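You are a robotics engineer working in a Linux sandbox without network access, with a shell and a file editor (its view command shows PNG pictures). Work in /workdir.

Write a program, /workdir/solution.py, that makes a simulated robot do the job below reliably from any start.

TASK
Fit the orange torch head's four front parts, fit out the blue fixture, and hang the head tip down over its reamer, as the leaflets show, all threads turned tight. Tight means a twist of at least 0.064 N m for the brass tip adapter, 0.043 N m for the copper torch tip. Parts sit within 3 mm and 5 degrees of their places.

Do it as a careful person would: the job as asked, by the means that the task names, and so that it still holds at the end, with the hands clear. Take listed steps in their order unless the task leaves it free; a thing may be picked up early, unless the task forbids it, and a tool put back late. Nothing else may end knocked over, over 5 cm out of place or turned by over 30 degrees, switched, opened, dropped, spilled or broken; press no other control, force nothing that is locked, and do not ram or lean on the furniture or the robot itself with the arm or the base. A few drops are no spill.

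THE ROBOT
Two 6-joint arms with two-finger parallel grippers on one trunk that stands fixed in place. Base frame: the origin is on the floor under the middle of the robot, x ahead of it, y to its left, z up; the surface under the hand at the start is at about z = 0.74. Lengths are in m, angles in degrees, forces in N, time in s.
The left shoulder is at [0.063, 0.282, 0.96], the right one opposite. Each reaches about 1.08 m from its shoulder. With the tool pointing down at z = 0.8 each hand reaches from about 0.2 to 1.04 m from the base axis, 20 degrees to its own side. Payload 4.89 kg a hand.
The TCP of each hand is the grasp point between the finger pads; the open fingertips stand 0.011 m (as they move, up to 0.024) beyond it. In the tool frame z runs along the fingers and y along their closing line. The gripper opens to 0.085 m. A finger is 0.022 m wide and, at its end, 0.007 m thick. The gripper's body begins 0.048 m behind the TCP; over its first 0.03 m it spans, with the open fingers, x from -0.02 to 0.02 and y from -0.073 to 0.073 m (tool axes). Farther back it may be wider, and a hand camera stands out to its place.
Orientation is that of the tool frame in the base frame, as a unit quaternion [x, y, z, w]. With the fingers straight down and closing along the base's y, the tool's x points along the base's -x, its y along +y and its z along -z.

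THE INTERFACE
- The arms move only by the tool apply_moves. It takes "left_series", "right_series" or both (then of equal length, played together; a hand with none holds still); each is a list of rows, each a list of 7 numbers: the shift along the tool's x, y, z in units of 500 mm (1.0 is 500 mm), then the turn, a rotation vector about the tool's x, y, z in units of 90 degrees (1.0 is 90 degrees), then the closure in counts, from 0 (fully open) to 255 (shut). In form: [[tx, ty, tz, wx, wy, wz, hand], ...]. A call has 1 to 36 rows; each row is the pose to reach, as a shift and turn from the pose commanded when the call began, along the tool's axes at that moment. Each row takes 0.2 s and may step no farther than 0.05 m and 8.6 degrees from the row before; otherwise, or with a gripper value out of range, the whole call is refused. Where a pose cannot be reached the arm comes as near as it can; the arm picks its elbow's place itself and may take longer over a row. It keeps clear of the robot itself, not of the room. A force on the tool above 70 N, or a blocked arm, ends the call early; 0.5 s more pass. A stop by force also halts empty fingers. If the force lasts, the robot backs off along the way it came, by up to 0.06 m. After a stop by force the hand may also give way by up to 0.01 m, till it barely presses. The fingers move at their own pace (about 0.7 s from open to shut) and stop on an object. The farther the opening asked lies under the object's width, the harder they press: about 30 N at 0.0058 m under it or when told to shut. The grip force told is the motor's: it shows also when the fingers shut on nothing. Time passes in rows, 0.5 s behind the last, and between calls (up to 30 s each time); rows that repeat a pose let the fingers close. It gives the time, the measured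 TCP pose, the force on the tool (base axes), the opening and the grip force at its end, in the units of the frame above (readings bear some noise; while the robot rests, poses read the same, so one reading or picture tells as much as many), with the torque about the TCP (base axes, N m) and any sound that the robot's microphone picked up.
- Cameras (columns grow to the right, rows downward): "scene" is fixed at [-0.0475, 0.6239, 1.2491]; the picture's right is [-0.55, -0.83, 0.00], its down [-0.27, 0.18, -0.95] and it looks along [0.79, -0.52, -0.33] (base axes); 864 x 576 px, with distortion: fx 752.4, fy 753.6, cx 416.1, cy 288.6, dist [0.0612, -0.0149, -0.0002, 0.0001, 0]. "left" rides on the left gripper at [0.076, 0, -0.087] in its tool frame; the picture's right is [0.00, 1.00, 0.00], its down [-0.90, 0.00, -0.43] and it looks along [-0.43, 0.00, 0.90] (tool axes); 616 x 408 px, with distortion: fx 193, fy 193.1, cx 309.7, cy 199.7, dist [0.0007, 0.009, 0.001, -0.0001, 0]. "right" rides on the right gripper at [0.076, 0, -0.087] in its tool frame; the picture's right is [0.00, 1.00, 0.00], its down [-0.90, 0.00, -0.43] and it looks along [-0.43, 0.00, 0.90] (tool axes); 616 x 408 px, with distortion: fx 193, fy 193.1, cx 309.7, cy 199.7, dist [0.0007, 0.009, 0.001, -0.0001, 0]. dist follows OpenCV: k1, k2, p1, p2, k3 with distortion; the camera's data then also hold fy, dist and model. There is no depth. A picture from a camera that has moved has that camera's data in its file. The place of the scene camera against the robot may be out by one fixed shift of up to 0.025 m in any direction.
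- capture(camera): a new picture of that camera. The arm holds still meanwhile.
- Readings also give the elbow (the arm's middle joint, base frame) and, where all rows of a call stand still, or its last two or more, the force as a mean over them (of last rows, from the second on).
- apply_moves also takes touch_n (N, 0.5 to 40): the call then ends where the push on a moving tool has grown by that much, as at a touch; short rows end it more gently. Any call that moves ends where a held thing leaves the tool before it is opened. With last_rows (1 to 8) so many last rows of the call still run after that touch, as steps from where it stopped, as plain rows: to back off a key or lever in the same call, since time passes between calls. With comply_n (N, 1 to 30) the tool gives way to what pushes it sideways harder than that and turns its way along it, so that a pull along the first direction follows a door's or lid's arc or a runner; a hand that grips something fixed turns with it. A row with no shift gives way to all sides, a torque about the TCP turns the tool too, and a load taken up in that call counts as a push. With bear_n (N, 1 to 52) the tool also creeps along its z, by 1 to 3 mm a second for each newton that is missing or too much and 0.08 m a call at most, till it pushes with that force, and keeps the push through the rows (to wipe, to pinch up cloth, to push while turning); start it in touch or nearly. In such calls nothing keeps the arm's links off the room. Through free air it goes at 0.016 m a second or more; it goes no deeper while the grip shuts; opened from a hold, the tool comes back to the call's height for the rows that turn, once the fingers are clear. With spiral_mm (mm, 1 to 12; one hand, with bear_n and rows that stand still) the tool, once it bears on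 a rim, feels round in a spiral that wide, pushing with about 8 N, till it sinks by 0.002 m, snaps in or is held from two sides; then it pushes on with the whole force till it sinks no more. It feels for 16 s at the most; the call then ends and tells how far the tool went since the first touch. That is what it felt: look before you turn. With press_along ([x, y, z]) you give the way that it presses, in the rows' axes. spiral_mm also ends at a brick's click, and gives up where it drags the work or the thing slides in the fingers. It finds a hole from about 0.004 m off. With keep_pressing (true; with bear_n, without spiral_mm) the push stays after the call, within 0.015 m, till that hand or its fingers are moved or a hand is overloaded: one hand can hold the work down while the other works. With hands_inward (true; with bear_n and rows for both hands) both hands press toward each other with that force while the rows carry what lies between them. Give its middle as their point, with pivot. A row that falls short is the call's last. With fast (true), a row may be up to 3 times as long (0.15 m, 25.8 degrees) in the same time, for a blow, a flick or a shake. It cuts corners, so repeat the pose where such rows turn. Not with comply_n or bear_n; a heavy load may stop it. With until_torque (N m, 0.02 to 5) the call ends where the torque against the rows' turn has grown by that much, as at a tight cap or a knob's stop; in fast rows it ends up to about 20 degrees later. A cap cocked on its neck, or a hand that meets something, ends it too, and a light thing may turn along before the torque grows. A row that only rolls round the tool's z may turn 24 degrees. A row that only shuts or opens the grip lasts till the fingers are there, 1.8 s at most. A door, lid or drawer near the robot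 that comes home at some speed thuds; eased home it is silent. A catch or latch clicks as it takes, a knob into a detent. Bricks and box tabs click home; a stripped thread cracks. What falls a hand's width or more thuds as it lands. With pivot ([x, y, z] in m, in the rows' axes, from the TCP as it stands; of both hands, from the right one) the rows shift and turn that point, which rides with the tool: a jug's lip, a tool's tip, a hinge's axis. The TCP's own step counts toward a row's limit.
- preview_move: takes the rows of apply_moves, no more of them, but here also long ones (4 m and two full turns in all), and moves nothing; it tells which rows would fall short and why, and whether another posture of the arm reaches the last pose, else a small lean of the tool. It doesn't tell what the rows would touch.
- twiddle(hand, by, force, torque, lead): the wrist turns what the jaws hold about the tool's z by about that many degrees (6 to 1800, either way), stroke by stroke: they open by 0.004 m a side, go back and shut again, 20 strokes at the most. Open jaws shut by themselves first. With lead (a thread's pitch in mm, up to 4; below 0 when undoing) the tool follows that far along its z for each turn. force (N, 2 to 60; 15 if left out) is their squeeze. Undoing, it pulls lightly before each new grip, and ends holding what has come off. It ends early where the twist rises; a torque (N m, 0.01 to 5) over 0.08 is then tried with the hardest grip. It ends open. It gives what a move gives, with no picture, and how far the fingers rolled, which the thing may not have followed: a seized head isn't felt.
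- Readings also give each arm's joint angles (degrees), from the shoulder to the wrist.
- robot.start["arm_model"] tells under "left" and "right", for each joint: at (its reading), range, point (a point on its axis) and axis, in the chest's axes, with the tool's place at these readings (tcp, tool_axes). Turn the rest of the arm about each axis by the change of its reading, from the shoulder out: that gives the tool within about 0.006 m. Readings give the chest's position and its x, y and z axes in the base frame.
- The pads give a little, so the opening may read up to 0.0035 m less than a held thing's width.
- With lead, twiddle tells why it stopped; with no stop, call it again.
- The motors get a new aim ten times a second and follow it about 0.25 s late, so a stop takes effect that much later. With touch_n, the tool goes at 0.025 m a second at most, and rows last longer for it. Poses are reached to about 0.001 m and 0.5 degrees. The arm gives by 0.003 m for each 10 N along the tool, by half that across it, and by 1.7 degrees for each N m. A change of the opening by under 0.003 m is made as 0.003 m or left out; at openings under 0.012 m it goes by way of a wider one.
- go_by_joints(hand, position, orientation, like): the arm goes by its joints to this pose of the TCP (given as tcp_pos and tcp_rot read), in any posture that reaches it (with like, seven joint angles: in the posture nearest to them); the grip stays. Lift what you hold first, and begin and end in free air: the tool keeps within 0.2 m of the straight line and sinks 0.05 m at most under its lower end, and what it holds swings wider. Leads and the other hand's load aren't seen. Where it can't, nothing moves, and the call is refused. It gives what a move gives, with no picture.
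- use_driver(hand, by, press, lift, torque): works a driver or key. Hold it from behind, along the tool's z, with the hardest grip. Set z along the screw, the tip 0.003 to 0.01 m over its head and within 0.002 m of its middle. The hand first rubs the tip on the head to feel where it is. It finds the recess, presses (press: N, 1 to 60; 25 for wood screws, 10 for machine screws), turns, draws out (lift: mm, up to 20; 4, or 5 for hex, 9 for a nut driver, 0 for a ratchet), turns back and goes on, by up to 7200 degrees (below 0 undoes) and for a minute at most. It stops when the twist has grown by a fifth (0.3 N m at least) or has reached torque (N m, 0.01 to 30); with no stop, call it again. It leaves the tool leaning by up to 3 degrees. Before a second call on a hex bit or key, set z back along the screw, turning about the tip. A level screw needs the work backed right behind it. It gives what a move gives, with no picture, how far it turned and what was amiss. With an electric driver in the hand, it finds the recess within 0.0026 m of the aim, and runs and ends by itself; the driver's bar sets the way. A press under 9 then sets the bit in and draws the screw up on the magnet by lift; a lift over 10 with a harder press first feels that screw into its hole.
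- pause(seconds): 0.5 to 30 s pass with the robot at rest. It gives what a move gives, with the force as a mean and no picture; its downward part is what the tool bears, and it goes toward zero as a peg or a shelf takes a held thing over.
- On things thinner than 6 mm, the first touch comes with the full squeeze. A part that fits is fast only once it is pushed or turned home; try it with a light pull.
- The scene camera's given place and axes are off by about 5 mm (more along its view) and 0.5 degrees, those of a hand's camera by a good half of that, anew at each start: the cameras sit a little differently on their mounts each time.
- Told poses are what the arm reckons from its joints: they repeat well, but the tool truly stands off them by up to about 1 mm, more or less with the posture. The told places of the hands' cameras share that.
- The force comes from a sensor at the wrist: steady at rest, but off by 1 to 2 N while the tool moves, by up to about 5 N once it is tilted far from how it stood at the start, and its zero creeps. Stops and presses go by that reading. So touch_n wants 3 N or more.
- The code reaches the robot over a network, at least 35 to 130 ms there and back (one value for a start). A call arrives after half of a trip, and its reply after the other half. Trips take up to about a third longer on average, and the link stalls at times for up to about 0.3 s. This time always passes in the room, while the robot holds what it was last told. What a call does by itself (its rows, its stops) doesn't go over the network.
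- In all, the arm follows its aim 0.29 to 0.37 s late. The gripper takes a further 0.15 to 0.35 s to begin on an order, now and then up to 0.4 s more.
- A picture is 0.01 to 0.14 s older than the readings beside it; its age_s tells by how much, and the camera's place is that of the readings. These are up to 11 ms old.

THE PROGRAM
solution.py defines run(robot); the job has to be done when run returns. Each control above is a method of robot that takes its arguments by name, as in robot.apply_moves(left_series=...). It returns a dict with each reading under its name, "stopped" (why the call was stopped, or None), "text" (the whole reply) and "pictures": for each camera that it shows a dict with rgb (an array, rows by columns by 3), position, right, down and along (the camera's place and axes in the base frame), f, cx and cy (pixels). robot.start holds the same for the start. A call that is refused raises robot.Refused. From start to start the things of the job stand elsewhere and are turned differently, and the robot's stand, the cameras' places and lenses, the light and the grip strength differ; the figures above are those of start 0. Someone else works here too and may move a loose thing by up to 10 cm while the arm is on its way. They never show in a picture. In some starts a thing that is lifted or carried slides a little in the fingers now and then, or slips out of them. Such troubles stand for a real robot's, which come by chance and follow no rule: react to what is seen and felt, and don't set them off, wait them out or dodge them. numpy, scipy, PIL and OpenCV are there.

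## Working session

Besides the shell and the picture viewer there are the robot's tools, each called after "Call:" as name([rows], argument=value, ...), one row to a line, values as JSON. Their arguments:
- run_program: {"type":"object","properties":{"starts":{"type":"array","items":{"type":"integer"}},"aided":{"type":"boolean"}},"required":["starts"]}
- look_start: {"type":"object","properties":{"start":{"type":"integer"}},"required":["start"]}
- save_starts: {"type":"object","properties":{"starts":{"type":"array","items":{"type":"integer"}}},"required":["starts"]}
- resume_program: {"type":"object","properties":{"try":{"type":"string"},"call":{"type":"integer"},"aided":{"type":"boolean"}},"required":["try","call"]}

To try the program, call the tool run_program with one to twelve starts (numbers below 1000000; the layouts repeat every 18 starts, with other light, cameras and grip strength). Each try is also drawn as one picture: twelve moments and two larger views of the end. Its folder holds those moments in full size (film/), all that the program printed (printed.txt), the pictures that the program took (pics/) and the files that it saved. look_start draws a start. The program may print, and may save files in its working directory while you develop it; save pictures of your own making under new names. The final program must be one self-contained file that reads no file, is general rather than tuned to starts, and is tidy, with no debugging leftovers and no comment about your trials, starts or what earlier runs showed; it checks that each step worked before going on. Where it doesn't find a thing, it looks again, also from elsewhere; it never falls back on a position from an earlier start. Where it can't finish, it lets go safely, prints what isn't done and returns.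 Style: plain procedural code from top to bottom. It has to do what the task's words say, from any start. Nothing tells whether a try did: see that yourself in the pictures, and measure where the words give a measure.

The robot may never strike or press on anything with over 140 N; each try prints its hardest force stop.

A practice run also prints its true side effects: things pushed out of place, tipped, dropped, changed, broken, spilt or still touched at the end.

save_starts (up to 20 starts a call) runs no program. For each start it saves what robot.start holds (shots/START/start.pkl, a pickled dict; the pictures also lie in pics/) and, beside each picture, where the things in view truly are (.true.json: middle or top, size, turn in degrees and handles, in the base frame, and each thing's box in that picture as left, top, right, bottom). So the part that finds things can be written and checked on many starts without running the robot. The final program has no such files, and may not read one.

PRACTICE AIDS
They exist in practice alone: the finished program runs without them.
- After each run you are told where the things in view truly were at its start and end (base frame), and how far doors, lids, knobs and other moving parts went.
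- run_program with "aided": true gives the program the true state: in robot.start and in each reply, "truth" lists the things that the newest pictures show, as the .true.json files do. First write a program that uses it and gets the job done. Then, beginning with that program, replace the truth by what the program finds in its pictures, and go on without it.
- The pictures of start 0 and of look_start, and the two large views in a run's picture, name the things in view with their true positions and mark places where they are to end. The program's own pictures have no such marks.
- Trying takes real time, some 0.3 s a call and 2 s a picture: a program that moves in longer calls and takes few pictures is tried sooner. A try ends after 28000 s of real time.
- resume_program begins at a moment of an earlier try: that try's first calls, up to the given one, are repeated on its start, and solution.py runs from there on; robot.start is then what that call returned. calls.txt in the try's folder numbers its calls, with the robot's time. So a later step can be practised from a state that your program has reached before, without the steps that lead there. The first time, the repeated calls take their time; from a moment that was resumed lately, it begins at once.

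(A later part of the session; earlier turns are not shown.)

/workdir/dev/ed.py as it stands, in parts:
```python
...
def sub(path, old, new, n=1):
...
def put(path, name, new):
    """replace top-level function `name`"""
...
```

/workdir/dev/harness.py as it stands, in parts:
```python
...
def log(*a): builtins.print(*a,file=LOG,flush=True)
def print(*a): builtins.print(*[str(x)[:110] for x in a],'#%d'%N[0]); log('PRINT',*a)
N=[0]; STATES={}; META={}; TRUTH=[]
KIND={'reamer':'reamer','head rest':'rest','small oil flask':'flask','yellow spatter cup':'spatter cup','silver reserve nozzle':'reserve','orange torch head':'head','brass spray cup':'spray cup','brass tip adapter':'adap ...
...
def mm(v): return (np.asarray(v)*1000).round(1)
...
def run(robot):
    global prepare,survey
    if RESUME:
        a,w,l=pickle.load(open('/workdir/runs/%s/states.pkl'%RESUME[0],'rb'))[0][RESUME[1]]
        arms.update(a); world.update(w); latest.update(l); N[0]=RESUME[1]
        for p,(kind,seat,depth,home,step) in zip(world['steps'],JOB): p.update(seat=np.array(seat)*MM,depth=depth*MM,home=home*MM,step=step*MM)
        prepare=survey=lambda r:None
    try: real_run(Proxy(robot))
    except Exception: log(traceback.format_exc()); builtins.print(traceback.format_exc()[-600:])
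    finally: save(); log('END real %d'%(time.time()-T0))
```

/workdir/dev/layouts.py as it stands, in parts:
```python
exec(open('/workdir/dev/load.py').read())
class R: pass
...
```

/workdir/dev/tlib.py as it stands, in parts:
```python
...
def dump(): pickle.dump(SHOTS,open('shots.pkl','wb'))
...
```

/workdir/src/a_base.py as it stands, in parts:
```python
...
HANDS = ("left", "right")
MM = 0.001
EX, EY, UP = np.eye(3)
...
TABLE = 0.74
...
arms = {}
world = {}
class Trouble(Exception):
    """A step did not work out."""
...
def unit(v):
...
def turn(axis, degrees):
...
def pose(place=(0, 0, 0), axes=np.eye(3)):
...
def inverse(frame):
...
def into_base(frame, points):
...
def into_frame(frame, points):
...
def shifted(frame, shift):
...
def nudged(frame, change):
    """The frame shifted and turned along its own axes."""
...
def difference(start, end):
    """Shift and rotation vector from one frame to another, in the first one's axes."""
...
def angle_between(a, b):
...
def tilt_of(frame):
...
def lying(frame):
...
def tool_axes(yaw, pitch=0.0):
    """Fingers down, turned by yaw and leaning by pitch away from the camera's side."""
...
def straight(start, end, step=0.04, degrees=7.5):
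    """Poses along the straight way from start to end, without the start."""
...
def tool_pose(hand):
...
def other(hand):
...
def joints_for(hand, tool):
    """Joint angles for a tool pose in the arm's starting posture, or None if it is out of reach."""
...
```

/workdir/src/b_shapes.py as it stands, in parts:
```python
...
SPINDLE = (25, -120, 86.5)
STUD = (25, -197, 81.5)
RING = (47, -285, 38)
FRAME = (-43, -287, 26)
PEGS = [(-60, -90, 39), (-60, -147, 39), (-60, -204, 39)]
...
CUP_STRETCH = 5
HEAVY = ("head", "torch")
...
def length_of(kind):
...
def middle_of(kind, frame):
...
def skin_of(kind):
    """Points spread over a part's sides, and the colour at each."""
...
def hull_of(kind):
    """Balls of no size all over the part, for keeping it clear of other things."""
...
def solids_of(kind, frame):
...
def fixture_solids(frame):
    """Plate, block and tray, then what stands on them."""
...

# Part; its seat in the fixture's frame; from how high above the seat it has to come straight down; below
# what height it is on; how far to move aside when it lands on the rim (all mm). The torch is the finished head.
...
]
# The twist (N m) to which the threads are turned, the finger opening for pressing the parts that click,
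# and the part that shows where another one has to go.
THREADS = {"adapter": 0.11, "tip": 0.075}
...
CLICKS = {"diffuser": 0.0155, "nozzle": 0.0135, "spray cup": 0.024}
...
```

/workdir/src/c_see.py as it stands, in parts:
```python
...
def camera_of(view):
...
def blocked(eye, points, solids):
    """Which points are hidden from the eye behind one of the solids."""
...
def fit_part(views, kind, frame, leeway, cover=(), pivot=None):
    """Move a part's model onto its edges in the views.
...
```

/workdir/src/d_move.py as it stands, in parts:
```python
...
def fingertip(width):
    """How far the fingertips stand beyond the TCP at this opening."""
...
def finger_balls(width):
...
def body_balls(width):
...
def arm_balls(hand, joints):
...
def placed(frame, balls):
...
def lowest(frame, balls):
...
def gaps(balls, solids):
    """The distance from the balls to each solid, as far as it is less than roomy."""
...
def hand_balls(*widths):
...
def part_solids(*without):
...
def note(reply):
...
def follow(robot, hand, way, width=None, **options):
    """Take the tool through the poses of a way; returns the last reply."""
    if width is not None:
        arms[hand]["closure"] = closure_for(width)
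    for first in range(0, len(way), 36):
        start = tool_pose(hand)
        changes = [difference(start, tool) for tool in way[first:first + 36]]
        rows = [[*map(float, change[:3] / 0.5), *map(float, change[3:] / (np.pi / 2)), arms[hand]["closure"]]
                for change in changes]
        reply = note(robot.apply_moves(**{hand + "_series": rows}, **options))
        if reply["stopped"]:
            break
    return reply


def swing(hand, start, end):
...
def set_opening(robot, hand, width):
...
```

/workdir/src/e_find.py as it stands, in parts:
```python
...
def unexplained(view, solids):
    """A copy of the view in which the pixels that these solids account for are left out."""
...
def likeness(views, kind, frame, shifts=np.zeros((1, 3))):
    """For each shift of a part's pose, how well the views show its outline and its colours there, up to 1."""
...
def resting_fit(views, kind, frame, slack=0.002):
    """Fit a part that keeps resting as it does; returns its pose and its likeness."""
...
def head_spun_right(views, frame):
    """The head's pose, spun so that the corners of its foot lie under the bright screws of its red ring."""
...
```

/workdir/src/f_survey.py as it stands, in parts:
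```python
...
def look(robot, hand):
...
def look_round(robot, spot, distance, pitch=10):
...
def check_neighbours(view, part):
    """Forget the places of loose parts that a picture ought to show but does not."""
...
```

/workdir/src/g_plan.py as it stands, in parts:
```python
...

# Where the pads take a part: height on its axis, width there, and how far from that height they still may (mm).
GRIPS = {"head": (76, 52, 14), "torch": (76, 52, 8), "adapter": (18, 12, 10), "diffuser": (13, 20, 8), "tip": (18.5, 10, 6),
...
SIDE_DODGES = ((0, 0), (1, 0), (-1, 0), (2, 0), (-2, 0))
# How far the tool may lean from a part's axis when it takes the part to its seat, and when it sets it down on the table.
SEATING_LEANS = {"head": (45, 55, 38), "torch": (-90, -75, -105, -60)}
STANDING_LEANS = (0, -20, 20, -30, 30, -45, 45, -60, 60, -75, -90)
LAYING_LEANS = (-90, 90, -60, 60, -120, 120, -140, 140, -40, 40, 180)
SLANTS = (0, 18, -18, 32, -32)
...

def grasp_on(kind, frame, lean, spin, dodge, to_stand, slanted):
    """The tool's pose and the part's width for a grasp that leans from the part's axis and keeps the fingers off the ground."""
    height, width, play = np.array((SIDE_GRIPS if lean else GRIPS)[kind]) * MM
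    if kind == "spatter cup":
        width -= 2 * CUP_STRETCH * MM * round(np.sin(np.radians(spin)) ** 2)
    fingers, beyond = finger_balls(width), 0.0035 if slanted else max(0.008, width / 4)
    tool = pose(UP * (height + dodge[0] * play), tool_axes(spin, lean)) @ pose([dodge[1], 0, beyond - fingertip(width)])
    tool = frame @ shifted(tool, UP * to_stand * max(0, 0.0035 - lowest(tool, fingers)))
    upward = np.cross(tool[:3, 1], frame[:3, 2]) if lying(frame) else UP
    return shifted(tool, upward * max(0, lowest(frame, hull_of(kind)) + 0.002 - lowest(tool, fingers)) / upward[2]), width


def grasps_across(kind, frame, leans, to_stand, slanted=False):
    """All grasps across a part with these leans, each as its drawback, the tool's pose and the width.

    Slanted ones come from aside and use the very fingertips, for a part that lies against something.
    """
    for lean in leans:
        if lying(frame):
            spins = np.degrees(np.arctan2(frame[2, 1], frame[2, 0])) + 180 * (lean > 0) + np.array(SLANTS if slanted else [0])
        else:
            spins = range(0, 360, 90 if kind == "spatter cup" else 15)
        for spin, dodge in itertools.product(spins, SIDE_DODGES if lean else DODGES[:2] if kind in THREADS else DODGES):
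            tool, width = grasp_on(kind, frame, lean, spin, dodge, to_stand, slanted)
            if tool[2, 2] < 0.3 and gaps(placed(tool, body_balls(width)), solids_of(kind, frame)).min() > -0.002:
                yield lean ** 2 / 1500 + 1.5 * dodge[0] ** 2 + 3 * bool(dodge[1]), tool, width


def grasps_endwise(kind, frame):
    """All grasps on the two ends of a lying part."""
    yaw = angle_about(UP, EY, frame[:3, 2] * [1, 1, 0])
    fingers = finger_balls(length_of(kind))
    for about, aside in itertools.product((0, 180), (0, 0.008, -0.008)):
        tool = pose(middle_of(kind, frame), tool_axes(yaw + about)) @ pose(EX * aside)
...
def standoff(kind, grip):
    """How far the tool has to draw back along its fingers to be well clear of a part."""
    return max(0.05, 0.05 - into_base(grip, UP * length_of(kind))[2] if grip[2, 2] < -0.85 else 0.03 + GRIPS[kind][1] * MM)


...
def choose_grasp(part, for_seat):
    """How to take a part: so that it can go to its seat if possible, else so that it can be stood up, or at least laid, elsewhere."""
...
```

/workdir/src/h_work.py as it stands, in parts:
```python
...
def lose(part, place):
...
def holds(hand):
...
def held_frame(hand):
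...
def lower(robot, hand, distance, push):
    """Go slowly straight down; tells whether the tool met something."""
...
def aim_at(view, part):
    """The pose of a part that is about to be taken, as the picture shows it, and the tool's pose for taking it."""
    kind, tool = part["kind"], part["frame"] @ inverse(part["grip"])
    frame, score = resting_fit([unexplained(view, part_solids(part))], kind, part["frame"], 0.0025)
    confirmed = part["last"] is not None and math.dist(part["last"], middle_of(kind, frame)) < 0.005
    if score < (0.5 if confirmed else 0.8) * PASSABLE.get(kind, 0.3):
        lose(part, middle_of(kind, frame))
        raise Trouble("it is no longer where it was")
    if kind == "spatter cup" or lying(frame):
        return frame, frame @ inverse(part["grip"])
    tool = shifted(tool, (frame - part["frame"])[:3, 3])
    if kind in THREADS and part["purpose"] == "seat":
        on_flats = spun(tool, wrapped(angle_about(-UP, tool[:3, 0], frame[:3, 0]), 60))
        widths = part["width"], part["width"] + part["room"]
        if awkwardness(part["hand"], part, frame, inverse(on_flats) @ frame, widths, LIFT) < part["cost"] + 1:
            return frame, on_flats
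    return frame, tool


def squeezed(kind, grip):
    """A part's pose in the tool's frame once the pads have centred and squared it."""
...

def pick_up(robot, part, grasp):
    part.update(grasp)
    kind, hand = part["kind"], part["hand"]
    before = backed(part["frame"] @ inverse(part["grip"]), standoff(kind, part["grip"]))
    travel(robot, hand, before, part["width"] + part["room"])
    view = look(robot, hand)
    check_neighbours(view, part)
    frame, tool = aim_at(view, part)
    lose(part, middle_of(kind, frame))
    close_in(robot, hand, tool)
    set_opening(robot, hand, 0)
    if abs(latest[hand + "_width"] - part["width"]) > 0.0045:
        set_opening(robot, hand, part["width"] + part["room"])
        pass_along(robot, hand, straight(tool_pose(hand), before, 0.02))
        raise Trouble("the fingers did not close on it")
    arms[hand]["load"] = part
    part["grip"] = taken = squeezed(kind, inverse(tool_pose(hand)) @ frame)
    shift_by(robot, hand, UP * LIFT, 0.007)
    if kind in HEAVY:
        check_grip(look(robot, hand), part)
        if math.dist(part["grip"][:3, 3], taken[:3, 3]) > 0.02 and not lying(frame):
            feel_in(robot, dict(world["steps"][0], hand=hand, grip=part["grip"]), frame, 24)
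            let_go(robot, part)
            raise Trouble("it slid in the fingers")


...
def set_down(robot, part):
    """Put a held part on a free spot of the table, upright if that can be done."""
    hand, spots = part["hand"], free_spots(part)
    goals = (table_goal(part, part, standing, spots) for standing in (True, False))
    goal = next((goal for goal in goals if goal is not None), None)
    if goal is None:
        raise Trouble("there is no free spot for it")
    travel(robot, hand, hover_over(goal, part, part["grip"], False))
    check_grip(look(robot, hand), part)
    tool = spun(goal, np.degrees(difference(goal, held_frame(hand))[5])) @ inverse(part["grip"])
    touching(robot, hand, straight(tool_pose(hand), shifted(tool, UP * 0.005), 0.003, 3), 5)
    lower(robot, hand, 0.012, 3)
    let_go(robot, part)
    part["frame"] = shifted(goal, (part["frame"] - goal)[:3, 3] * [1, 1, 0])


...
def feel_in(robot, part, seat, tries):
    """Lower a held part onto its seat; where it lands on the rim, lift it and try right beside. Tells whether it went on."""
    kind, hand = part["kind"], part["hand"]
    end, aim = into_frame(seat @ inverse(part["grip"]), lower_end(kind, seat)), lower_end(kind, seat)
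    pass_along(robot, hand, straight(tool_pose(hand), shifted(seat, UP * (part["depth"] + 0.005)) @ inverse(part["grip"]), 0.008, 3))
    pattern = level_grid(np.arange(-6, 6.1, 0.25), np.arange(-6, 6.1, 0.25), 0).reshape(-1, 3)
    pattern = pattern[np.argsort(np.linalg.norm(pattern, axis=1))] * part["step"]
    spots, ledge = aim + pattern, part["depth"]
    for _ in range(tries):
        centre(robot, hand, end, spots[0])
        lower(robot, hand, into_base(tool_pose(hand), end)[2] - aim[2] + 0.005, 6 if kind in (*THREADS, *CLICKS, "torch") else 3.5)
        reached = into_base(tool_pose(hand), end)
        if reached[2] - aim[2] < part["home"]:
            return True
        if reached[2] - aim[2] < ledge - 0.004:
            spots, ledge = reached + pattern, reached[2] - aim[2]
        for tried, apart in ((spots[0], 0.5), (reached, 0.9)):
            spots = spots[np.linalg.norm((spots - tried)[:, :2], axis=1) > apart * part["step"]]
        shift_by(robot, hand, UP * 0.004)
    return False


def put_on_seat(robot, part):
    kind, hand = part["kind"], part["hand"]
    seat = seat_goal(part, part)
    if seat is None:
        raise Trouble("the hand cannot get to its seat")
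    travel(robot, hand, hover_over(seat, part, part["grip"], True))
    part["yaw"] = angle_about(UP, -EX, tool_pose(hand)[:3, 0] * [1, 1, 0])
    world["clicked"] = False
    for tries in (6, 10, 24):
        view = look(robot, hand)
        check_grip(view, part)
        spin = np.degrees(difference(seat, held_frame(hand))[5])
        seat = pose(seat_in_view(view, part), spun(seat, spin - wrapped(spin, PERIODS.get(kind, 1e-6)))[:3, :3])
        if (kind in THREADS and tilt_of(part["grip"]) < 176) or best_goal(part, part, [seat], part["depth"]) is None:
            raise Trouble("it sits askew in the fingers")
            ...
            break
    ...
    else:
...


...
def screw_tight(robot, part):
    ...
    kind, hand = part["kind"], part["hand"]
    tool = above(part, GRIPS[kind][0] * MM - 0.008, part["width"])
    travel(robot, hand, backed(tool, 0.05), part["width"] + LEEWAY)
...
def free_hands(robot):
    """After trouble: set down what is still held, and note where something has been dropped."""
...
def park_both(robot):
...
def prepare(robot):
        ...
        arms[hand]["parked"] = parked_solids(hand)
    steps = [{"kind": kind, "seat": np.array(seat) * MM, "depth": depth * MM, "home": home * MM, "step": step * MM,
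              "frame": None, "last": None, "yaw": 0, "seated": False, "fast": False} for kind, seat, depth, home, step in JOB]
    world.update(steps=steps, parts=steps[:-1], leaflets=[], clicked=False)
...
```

```bash
cd /workdir && cat > /tmp/e.py <<'E'
import sys,re; sys.path.insert(0,'/workdir/dev')
from ed import *
s=open('/workdir/src/b_shapes.py').read()
a=s.index("# Part; its seat in"); b=s.index("# The twist (N m)")
s=s[:a]+'''# Part; its seat in the fixture's frame; from how high above the seat it has to come straight down; below what height it is
# on; how far to move aside when it lands on the rim (all mm); how hard to feel for it (N). The torch is the finished head.
JOB = [
    ("head", (0, 0, 16), 12, 5.5, 1.1, 5),
    ("adapter", (0, 0, 202), 8, 5.5, 1.1, 6),
    ("diffuser", (0, 0, 202), 32, 8, 1.1, 8),
    ("tip", (0, 0, 227), 7, 5.2, 1.1, 6),
    ("nozzle", (0, 0, 187), 69, 16, 1.1, 6),
    ("reamer", (*SPINDLE[:2], 73), 14, 6, 1.1, 8),
    ("rest", (*SPINDLE[:2], 70), 42, 8, 2, 6),
    ("spray cup", (*STUD[:2], 70), 12, 7, 1.1, 6),
    ("flask", (*RING[:2], 16), 22, 9, 1.1, 6),
    ("spatter cup", (*FRAME[:2], 16), 10, 4, 1.1, 3.5),
    *[("reserve", (*peg[:2], 16), 23, 9, 1.3, 6) for peg in PEGS],
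    ("torch", (*SPINDLE[:2], 361.5), 72, 15, 3, 6),
]
'''+s[b:]
open('/workdir/src/b_shapes.py','w').write(s)
sub('h','''"step": step * MM,
              "frame": None, "last": None, "yaw": 0, "seated": False, "fast": False} for kind, seat, depth, home, step in JOB]''','''"step": step * MM, "push": push,
              "frame": None, "last": None, "yaw": 0, "seated": False, "fast": False} for kind, seat, depth, home, step, push in JOB]''')
sub('h','''6 if kind in (*THREADS, *CLICKS, "torch") else 3.5)''','''part["push"])''')
sub('/workdir/dev/harness.py',"(kind,seat,depth,home,step) in zip(world['steps'],JOB): p.update(","(kind,seat,depth,home,step,push) in zip(world['steps'],JOB): p.update(push=push,")
s=open('/workdir/src/g_plan.py').read()
a=s.index("# Where the pads take a part"); b=s.index("# How far the tool may lean")
s=s[:a]+'''# Where the pads take a part from above: its width there and the heights on its axis, the better one first (mm).
GRIPS = {"head": (52, 76, 90), "torch": (52, 76, 90), "adapter": (12, 18, 28), "diffuser": (20, 13, 21), "tip": (10, 18.5, 24),
         "nozzle": (27, 36, 48), "reserve": (27, 36, 48), "reamer": (13.5, 32.5, 35.5), "rest": (52, 103, 111),
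         "spray cup": (34, 20, 24.5), "flask": (38, 55, 63), "spatter cup": (50, 26, 33)}
# The same from the side, and for a part that stands on its head.
SIDE_GRIPS = {"head": (52, 76, 69, 88, 47, 97), "torch": (52, 78, 86, 70, 94, 47), "adapter": (12, 16, 25, 7, 34, -2),
              "diffuser": (20, 11, 18, 4, 25, -3), "tip": (10, 15, 20.5, 9.5, 26, 4), "nozzle": (27, 36, 46, 24, 54, 12),
              "reserve": (27, 36, 46, 24, 54, 12), "reamer": (24.5, 19, 23.5, 14.5, 28, 10), "rest": (52, 100, 110, 92, 119, 12),
              "spray cup": (34, 22, 26, 18, 30), "flask": (38, 42, 56, 26, 66, 10), "spatter cup": (50, 26, 33, 19, 40, 12)}
HEADSTAND_GRIPS = {**SIDE_GRIPS, "spray cup": (22, 1.5, 0), "spatter cup": (50, 8, 15, 1), "rest": (52, 12, 100, 92)}
'''+s[b:]
open('/workdir/src/g_plan.py','w').write(s)
put('g','grasp_on','''
def grasp_on(kind, frame, tool, width, to_stand):
    """A grasp, given in the part's frame, moved so that the fingers keep off the ground; returns it in the base frame."""
    fingers = finger_balls(width)
    tool = frame @ shifted(tool, UP * to_stand * max(0, 0.0035 - lowest(tool, fingers)))
    upward = np.cross(tool[:3, 1], frame[:3, 2]) if lying(frame) else UP
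    return shifted(tool, upward * max(0, lowest(frame, hull_of(kind)) + 0.002 - lowest(tool, fingers)) / upward[2])
''')
put('g','grasps_across','''
def grasps_across(kind, frame, leans, to_stand, slanted=False):
    """All grasps across a part with these leans from its axis, each as its drawback, the tool's pose and the width.

    Slanted ones come from aside and use the very fingertips, for a part that lies against something.
    """
    for lean in leans:
        size, *heights = (HEADSTAND_GRIPS if tilt_of(frame) > 150 else SIDE_GRIPS if lean else GRIPS)[kind]
        asides = [0] if lean or kind in THREADS else [0, 0.006, -0.006]
        if lying(frame):
            spins = np.degrees(np.arctan2(frame[2, 1], frame[2, 0])) + 180 * (lean > 0) + np.array(SLANTS if slanted else [0])
        else:
            spins = range(0, 360, 90 if kind == "spatter cup" else 15)
        for spin, (rank, height), aside in itertools.product(spins, enumerate(heights), asides):
            width = (size - 2 * CUP_STRETCH * round(np.sin(np.radians(spin)) ** 2) * (kind == "spatter cup")) * MM
            beyond = 0.0035 if slanted else max(0.008, width / 4)
            tool = pose(UP * height * MM, tool_axes(spin, lean)) @ pose([aside, 0, beyond - fingertip(width)])
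            tool = grasp_on(kind, frame, tool, width, to_stand)
            if tool[2, 2] < 0.3 and gaps(placed(tool, body_balls(width)), solids_of(kind, frame)).min() > -0.002:
                yield lean ** 2 / 1500 + 1.5 * ((rank + 1) // 2) ** 2 + 3 * bool(aside), tool, width
''')
sub('g','LAYING_LEANS = (-90, 90, -60, 60, -120, 120, -140, 140, -40, 40, 180)','LAYING_LEANS = (-90, 90, -60, 60, -120, 120, -135, 135, -150, 150, -40, 40, 180)')
sub('g','0.03 + GRIPS[kind][1] * MM','0.03 + GRIPS[kind][0] * MM')
sub('h','GRIPS[kind][0] * MM - 0.008','GRIPS[kind][1] * MM - 0.008')
sub('d','''        if reply["stopped"]:
            break
    return reply''','''        if reply["stopped"]:
            break
        if "out of reach" in reply["text"] and math.dist(tool_pose(hand)[:3, 3], nudged(start, changes[-1])[:3, 3]) > 0.004:
            raise Trouble("the %s arm could not get there" % hand)
    return reply''')
sub('h','''    lower(robot, hand, 0.012, 3)
    let_go''','''    if not (lower(robot, hand, 0.012, 3) or lower(robot, hand, 0.012, 3)):
        raise Trouble("it did not meet the table")
    let_go''')
sub('h','''    frame, score = resting_fit([unexplained(view, part_solids(part))], kind, part["frame"], 0.0025)
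''','''    eye, points = camera_of(view)[:3, 3], into_base(part["frame"], skin_of(kind)[0])
    hiding = [solid for solid in fixture_solids(world["fixture"])[:2] if blocked(eye, points, [solid]).mean() > 0.2]
    frame, score = resting_fit([unexplained(view, part_solids(part) + hiding)], kind, part["frame"], 0.0025)
''')
sub('h','''    part["grip"] = taken = squeezed(kind, inverse(tool_pose(hand)) @ frame)
''','''    part["grip"] = squeezed(kind, inverse(tool_pose(hand)) @ frame)
    part["grip"] = taken = inverse(tool_pose(hand)) @ fit_in_hand(look(robot, hand), part, 0, 0.001, 0.0003, 0.006)[0]
''')
put('h','check_grip','''
def fit_in_hand(view, part, slide, across, along, tilt):
    """Fit a held part, taking it to have slid so far; it may be off so much across and along its axis, and tilted between the pads."""
    kind, tool, frame = part["kind"], tool_pose(part["hand"]), held_frame(part["hand"])
    axis = frame[:3, 2]
    aside = unit(np.cross(tool[:3, 1], axis)) if abs(part["grip"][1, 2]) < 0.5 else unit(np.cross(tool[:3, 2], axis))
    pivot = pose(frame[:3, 3] + axis * into_frame(frame, tool[:3, 3])[2], np.c_[aside, np.cross(axis, aside), axis])
    return fit_part([view], kind, shifted(frame, slide * axis), [across, 0.0004, along, 0.004, tilt, 0.3 * (kind in THREADS)], pivot=pivot)


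def check_grip(view, part):
    """See how a part sits in the fingers: as before, slid along its axis, or shifted and tilted."""
    kind, hand = part["kind"], part["hand"]
    if not holds(hand):
        raise Trouble("it has left the fingers")
    count = 1 + int(length_of(kind) / 0.035)
    slides = 0.007 * np.arange(-count, count + 1)
    guesses = [(0.2, 0, 0.0003, 0.0008, 0.006), *[(0.15, slide, 0.0003, 0.003, 0.015) for slide in slides],
               *[(0, slide, 0.003, 0.003, 0.12) for slide in slides]]
    before, rated = held_frame(hand), []
    for bonus, *guess in guesses:
        frame, share = fit_in_hand(view, part, *guess)
        change = 3 * math.dist(frame[:3, 3], before[:3, 3]) + 0.008 * angle_between(frame[:3, 2], before[:3, 2])
        rated.append((bonus + share + likeness([view], kind, frame)[0] - change, frame))
    _, frame = max(rated, key=lambda one: one[0])
    part["grip"] = inverse(tool_pose(hand)) @ (head_spun_right([view], frame) if kind in HEAVY else frame)
''')
# order: fit_in_hand, check_grip, let_go before pick_up
s=open('/workdir/src/h_work.py').read()
a=s.index('def pick_up'); b=s.index('def fit_in_hand'); pk=s[a:b]; s=s[:a]+s[b:]; c=s.index('def put_on_seat'); s=s[:c]+pk+s[c:]
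open('/workdir/src/h_work.py','w').write(s)
E
python3 /tmp/e.py; cat > /tmp/drop.py <<'E'
# data: drop every part once, then picture it
def do_steps(robot):
    rng=np.random.default_rng(int(abs(world['fixture'][0,3])*1e7))
    PREV=[]
    for n in range(130):
        hand=HANDS[n%2]; park_both(robot) if n==0 else 0
        while 1:
            T=pose([rng.uniform(.15,.55),rng.uniform(-.45,.45),rng.uniform(.78,1.15)],tool_axes(rng.uniform(-180,180),rng.uniform(-100,100)))
            j=joints_for(hand,T)
            if j is None: continue
            b=np.vstack([arm_balls(hand,j)[-16:],placed(T,hand_balls(.04))]); d=np.min(np.linalg.norm(b[:,:2],axis=1)-b[:,3])
            if .08<d<.24 and gaps(b,arms[other(hand)]['parked']).min()>.02: break
        c=difference(tool_pose(hand),T)
        try: r=robot.r.preview_move(**{hand+'_series':[[*map(float,c[:3]/.5),*map(float,c[3:]/(np.pi/2)),100]]}); PREV.append((hand,T,j,r['text'])); N[0]+=1
        except Exception as e: PREV.append((hand,T,j,'EXC '+str(e)))
    pickle.dump(PREV,open('prev.pkl','wb'))
    for part in world['steps'][1:-1]:
        k=part['kind']
        try:
            if part['frame'] is None: continue
            g=choose_grasp(part,True)
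            if g is None: continue
            pick_up(robot,part,g); h=part['hand']; up=rng.choice([.08,.12,.2]); T=tool_pose(h)
            goal=shifted(T,[*rng.normal(size=2)*.01,up])
            if joints_for(h,goal) is None: goal=shifted(T,UP*.05)
            follow(robot,h,straight(T,goal@pose(axes=turn(EY,rng.uniform(-12,12)))))
            lose(part,middle_of(k,held_frame(h))); arms[h]['load']=None
            set_opening(robot,h,part['width']+.01); note(robot.pause(seconds=4.0))
            log('DROP',k,world['steps'].index(part) if 0 else [p is part for p in world['steps']].index(True),N[0],mm(part['last']))
            V=look_round(robot,np.r_[part['last'][:2],TABLE],0.25,-10)
            for v in V: check_neighbours(v,part)
            ts=[t for c in sorted(META)[-len(V):] for t in META[c]['truth'] if KIND.get(t['name'])==k and not any(p['frame'] is not None and p['kind']==k and math.dist(middle_of(k,p['frame']),t['centre'])<.02 for p in world['parts'])]
            if not ts: log('VANISHED',k); continue
            t=ts[-1]; log('LANDED',k,t)
            R=turn(UP,t['yaw'])@turn(EX,t['tilt']); part['frame']=pose(t['centre']-R[:,2]*length_of(k)/2,R)
            for pitch in (10,-20):
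                log('CLOSE',pitch); look_round(robot,np.array(t['centre']),0.13+0.5*length_of(k),pitch)
        except (Trouble,robot.Refused) as e:
            print(k,e)
            try: free_hands(robot)
            except Trouble: pass
    log('CLOSE',0)
E
EXTRA=/tmp/drop.py ./mk.sh;  (OMP_NUM_THREADS=1 python3 dev/layouts.py 1 6 11 &  OMP_NUM_THREADS=1 python3 dev/layouts.py 13 4 5; wait)
```

```text
1982 solution.py
1 ([0.675 0.135]): | head L55 c10 | torch L-75 c9
13 ([0.675 0.235]): | head L lay90 c12 L45 c4 | torch L-75 c8
6 ([0.625 0.235]): | head L55 c10 | nozzle L stand20 c1 L c0 | torch L-75 c8
4 ([0.575 0.135]): | head L45 c3 | adapte L stand45 c8 L c1 | torch L-75 c8
5 ([0.675 0.085]): | head L45 c5 | tip L stand-30 c10 L c0 | torch L-75 c9
11 ([0.725 0.185]): | head L55 c6 | diffus L stand20 c5 L c1 | nozzle L stand-75 c8 L c0 | rest R c5 31s | torch L-75 c9
```

```bash
cd /workdir && ls && cat /tmp/drop.py && wc -l src/*.py && cat mk.sh
```

```text
dev
mk.sh
pics
runs
shots
solution.py
src
start0
v
# data: drop every part once, then picture it
def do_steps(robot):
    rng=np.random.default_rng(int(abs(world['fixture'][0,3])*1e7))
    PREV=[]
    for n in range(130):
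        hand=HANDS[n%2]; park_both(robot) if n==0 else 0
        while 1:
            T=pose([rng.uniform(.15,.55),rng.uniform(-.45,.45),rng.uniform(.78,1.15)],tool_axes(rng.uniform(-180,180),rng.uniform(-100,100)))
            j=joints_for(hand,T)
            if j is None: continue
            b=np.vstack([arm_balls(hand,j)[-16:],placed(T,hand_balls(.04))]); d=np.min(np.linalg.norm(b[:,:2],axis=1)-b[:,3])
            if .08<d<.24 and gaps(b,arms[other(hand)]['parked']).min()>.02: break
        c=difference(tool_pose(hand),T)
        try: r=robot.r.preview_move(**{hand+'_series':[[*map(float,c[:3]/.5),*map(float,c[3:]/(np.pi/2)),100]]}); PREV.append((hand,T,j,r['text'])); N[0]+=1
        except Exception as e: PREV.append((hand,T,j,'EXC '+str(e)))
    pickle.dump(PREV,open('prev.pkl','wb'))
    for part in world['steps'][1:-1]:
        k=part['kind']
        try:
            if part['frame'] is None: continue
            g=choose_grasp(part,True)
            if g is None: continue
            pick_up(robot,part,g); h=part['hand']; up=rng.choice([.08,.12,.2]); T=tool_pose(h)
            goal=shifted(T,[*rng.normal(size=2)*.01,up])
            if joints_for(h,goal) is None: goal=shifted(T,UP*.05)
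            follow(robot,h,straight(T,goal@pose(axes=turn(EY,rng.uniform(-12,12)))))
            lose(part,middle_of(k,held_frame(h))); arms[h]['load']=None
            set_opening(robot,h,part['width']+.01); note(robot.pause(seconds=4.0))
            log('DROP',k,world['steps'].index(part) if 0 else [p is part for p in world['steps']].index(True),N[0],mm(part['last']))
            V=look_round(robot,np.r_[part['last'][:2],TABLE],0.25,-10)
            for v in V: check_neighbours(v,part)
            ts=[t for c in sorted(META)[-len(V):] for t in META[c]['truth'] if KIND.get(t['name'])==k and not any(p['frame'] is not None and p['kind']==k and math.dist(middle_of(k,p['frame']),t['centre'])<.02 for p in world['parts'])]
            if not ts: log('VANISHED',k); continue
            t=ts[-1]; log('LANDED',k,t)
            R=turn(UP,t['yaw'])@turn(EX,t['tilt']); part['frame']=pose(t['centre']-R[:,2]*length_of(k)/2,R)
            for pitch in (10,-20):
                log('CLOSE',pitch); look_round(robot,np.array(t['centre']),0.13+0.5*length_of(k),pitch)
        except (Trouble,robot.Refused) as e:
            print(k,e)
            try: free_hands(robot)
            except Trouble: pass
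    log('CLOSE',0)
  198 src/a_base.py
  239 src/b_shapes.py
  184 src/c_see.py
  234 src/d_move.py
  272 src/e_find.py
  152 src/f_survey.py
  186 src/g_plan.py
  401 src/h_work.py
 1866 total
#!/bin/bash
# mk.sh [run call] [extra.py]
cd /workdir
if [ "$1" = final ]; then cat src/*.py > solution.py; else
cat src/*.py dev/harness.py > solution.py
if [ -n "$2" ]; then echo "RESUME=('$1',$2)" >> solution.py; else echo "RESUME=None" >> solution.py; fi
[ -n "$EXTRA" ] && cat $EXTRA >> solution.py
fi
python3 -c "exec(open('/workdir/solution.py').read().replace(\"open('log.txt','w')\",'None'))" && wc -l solution.py
```

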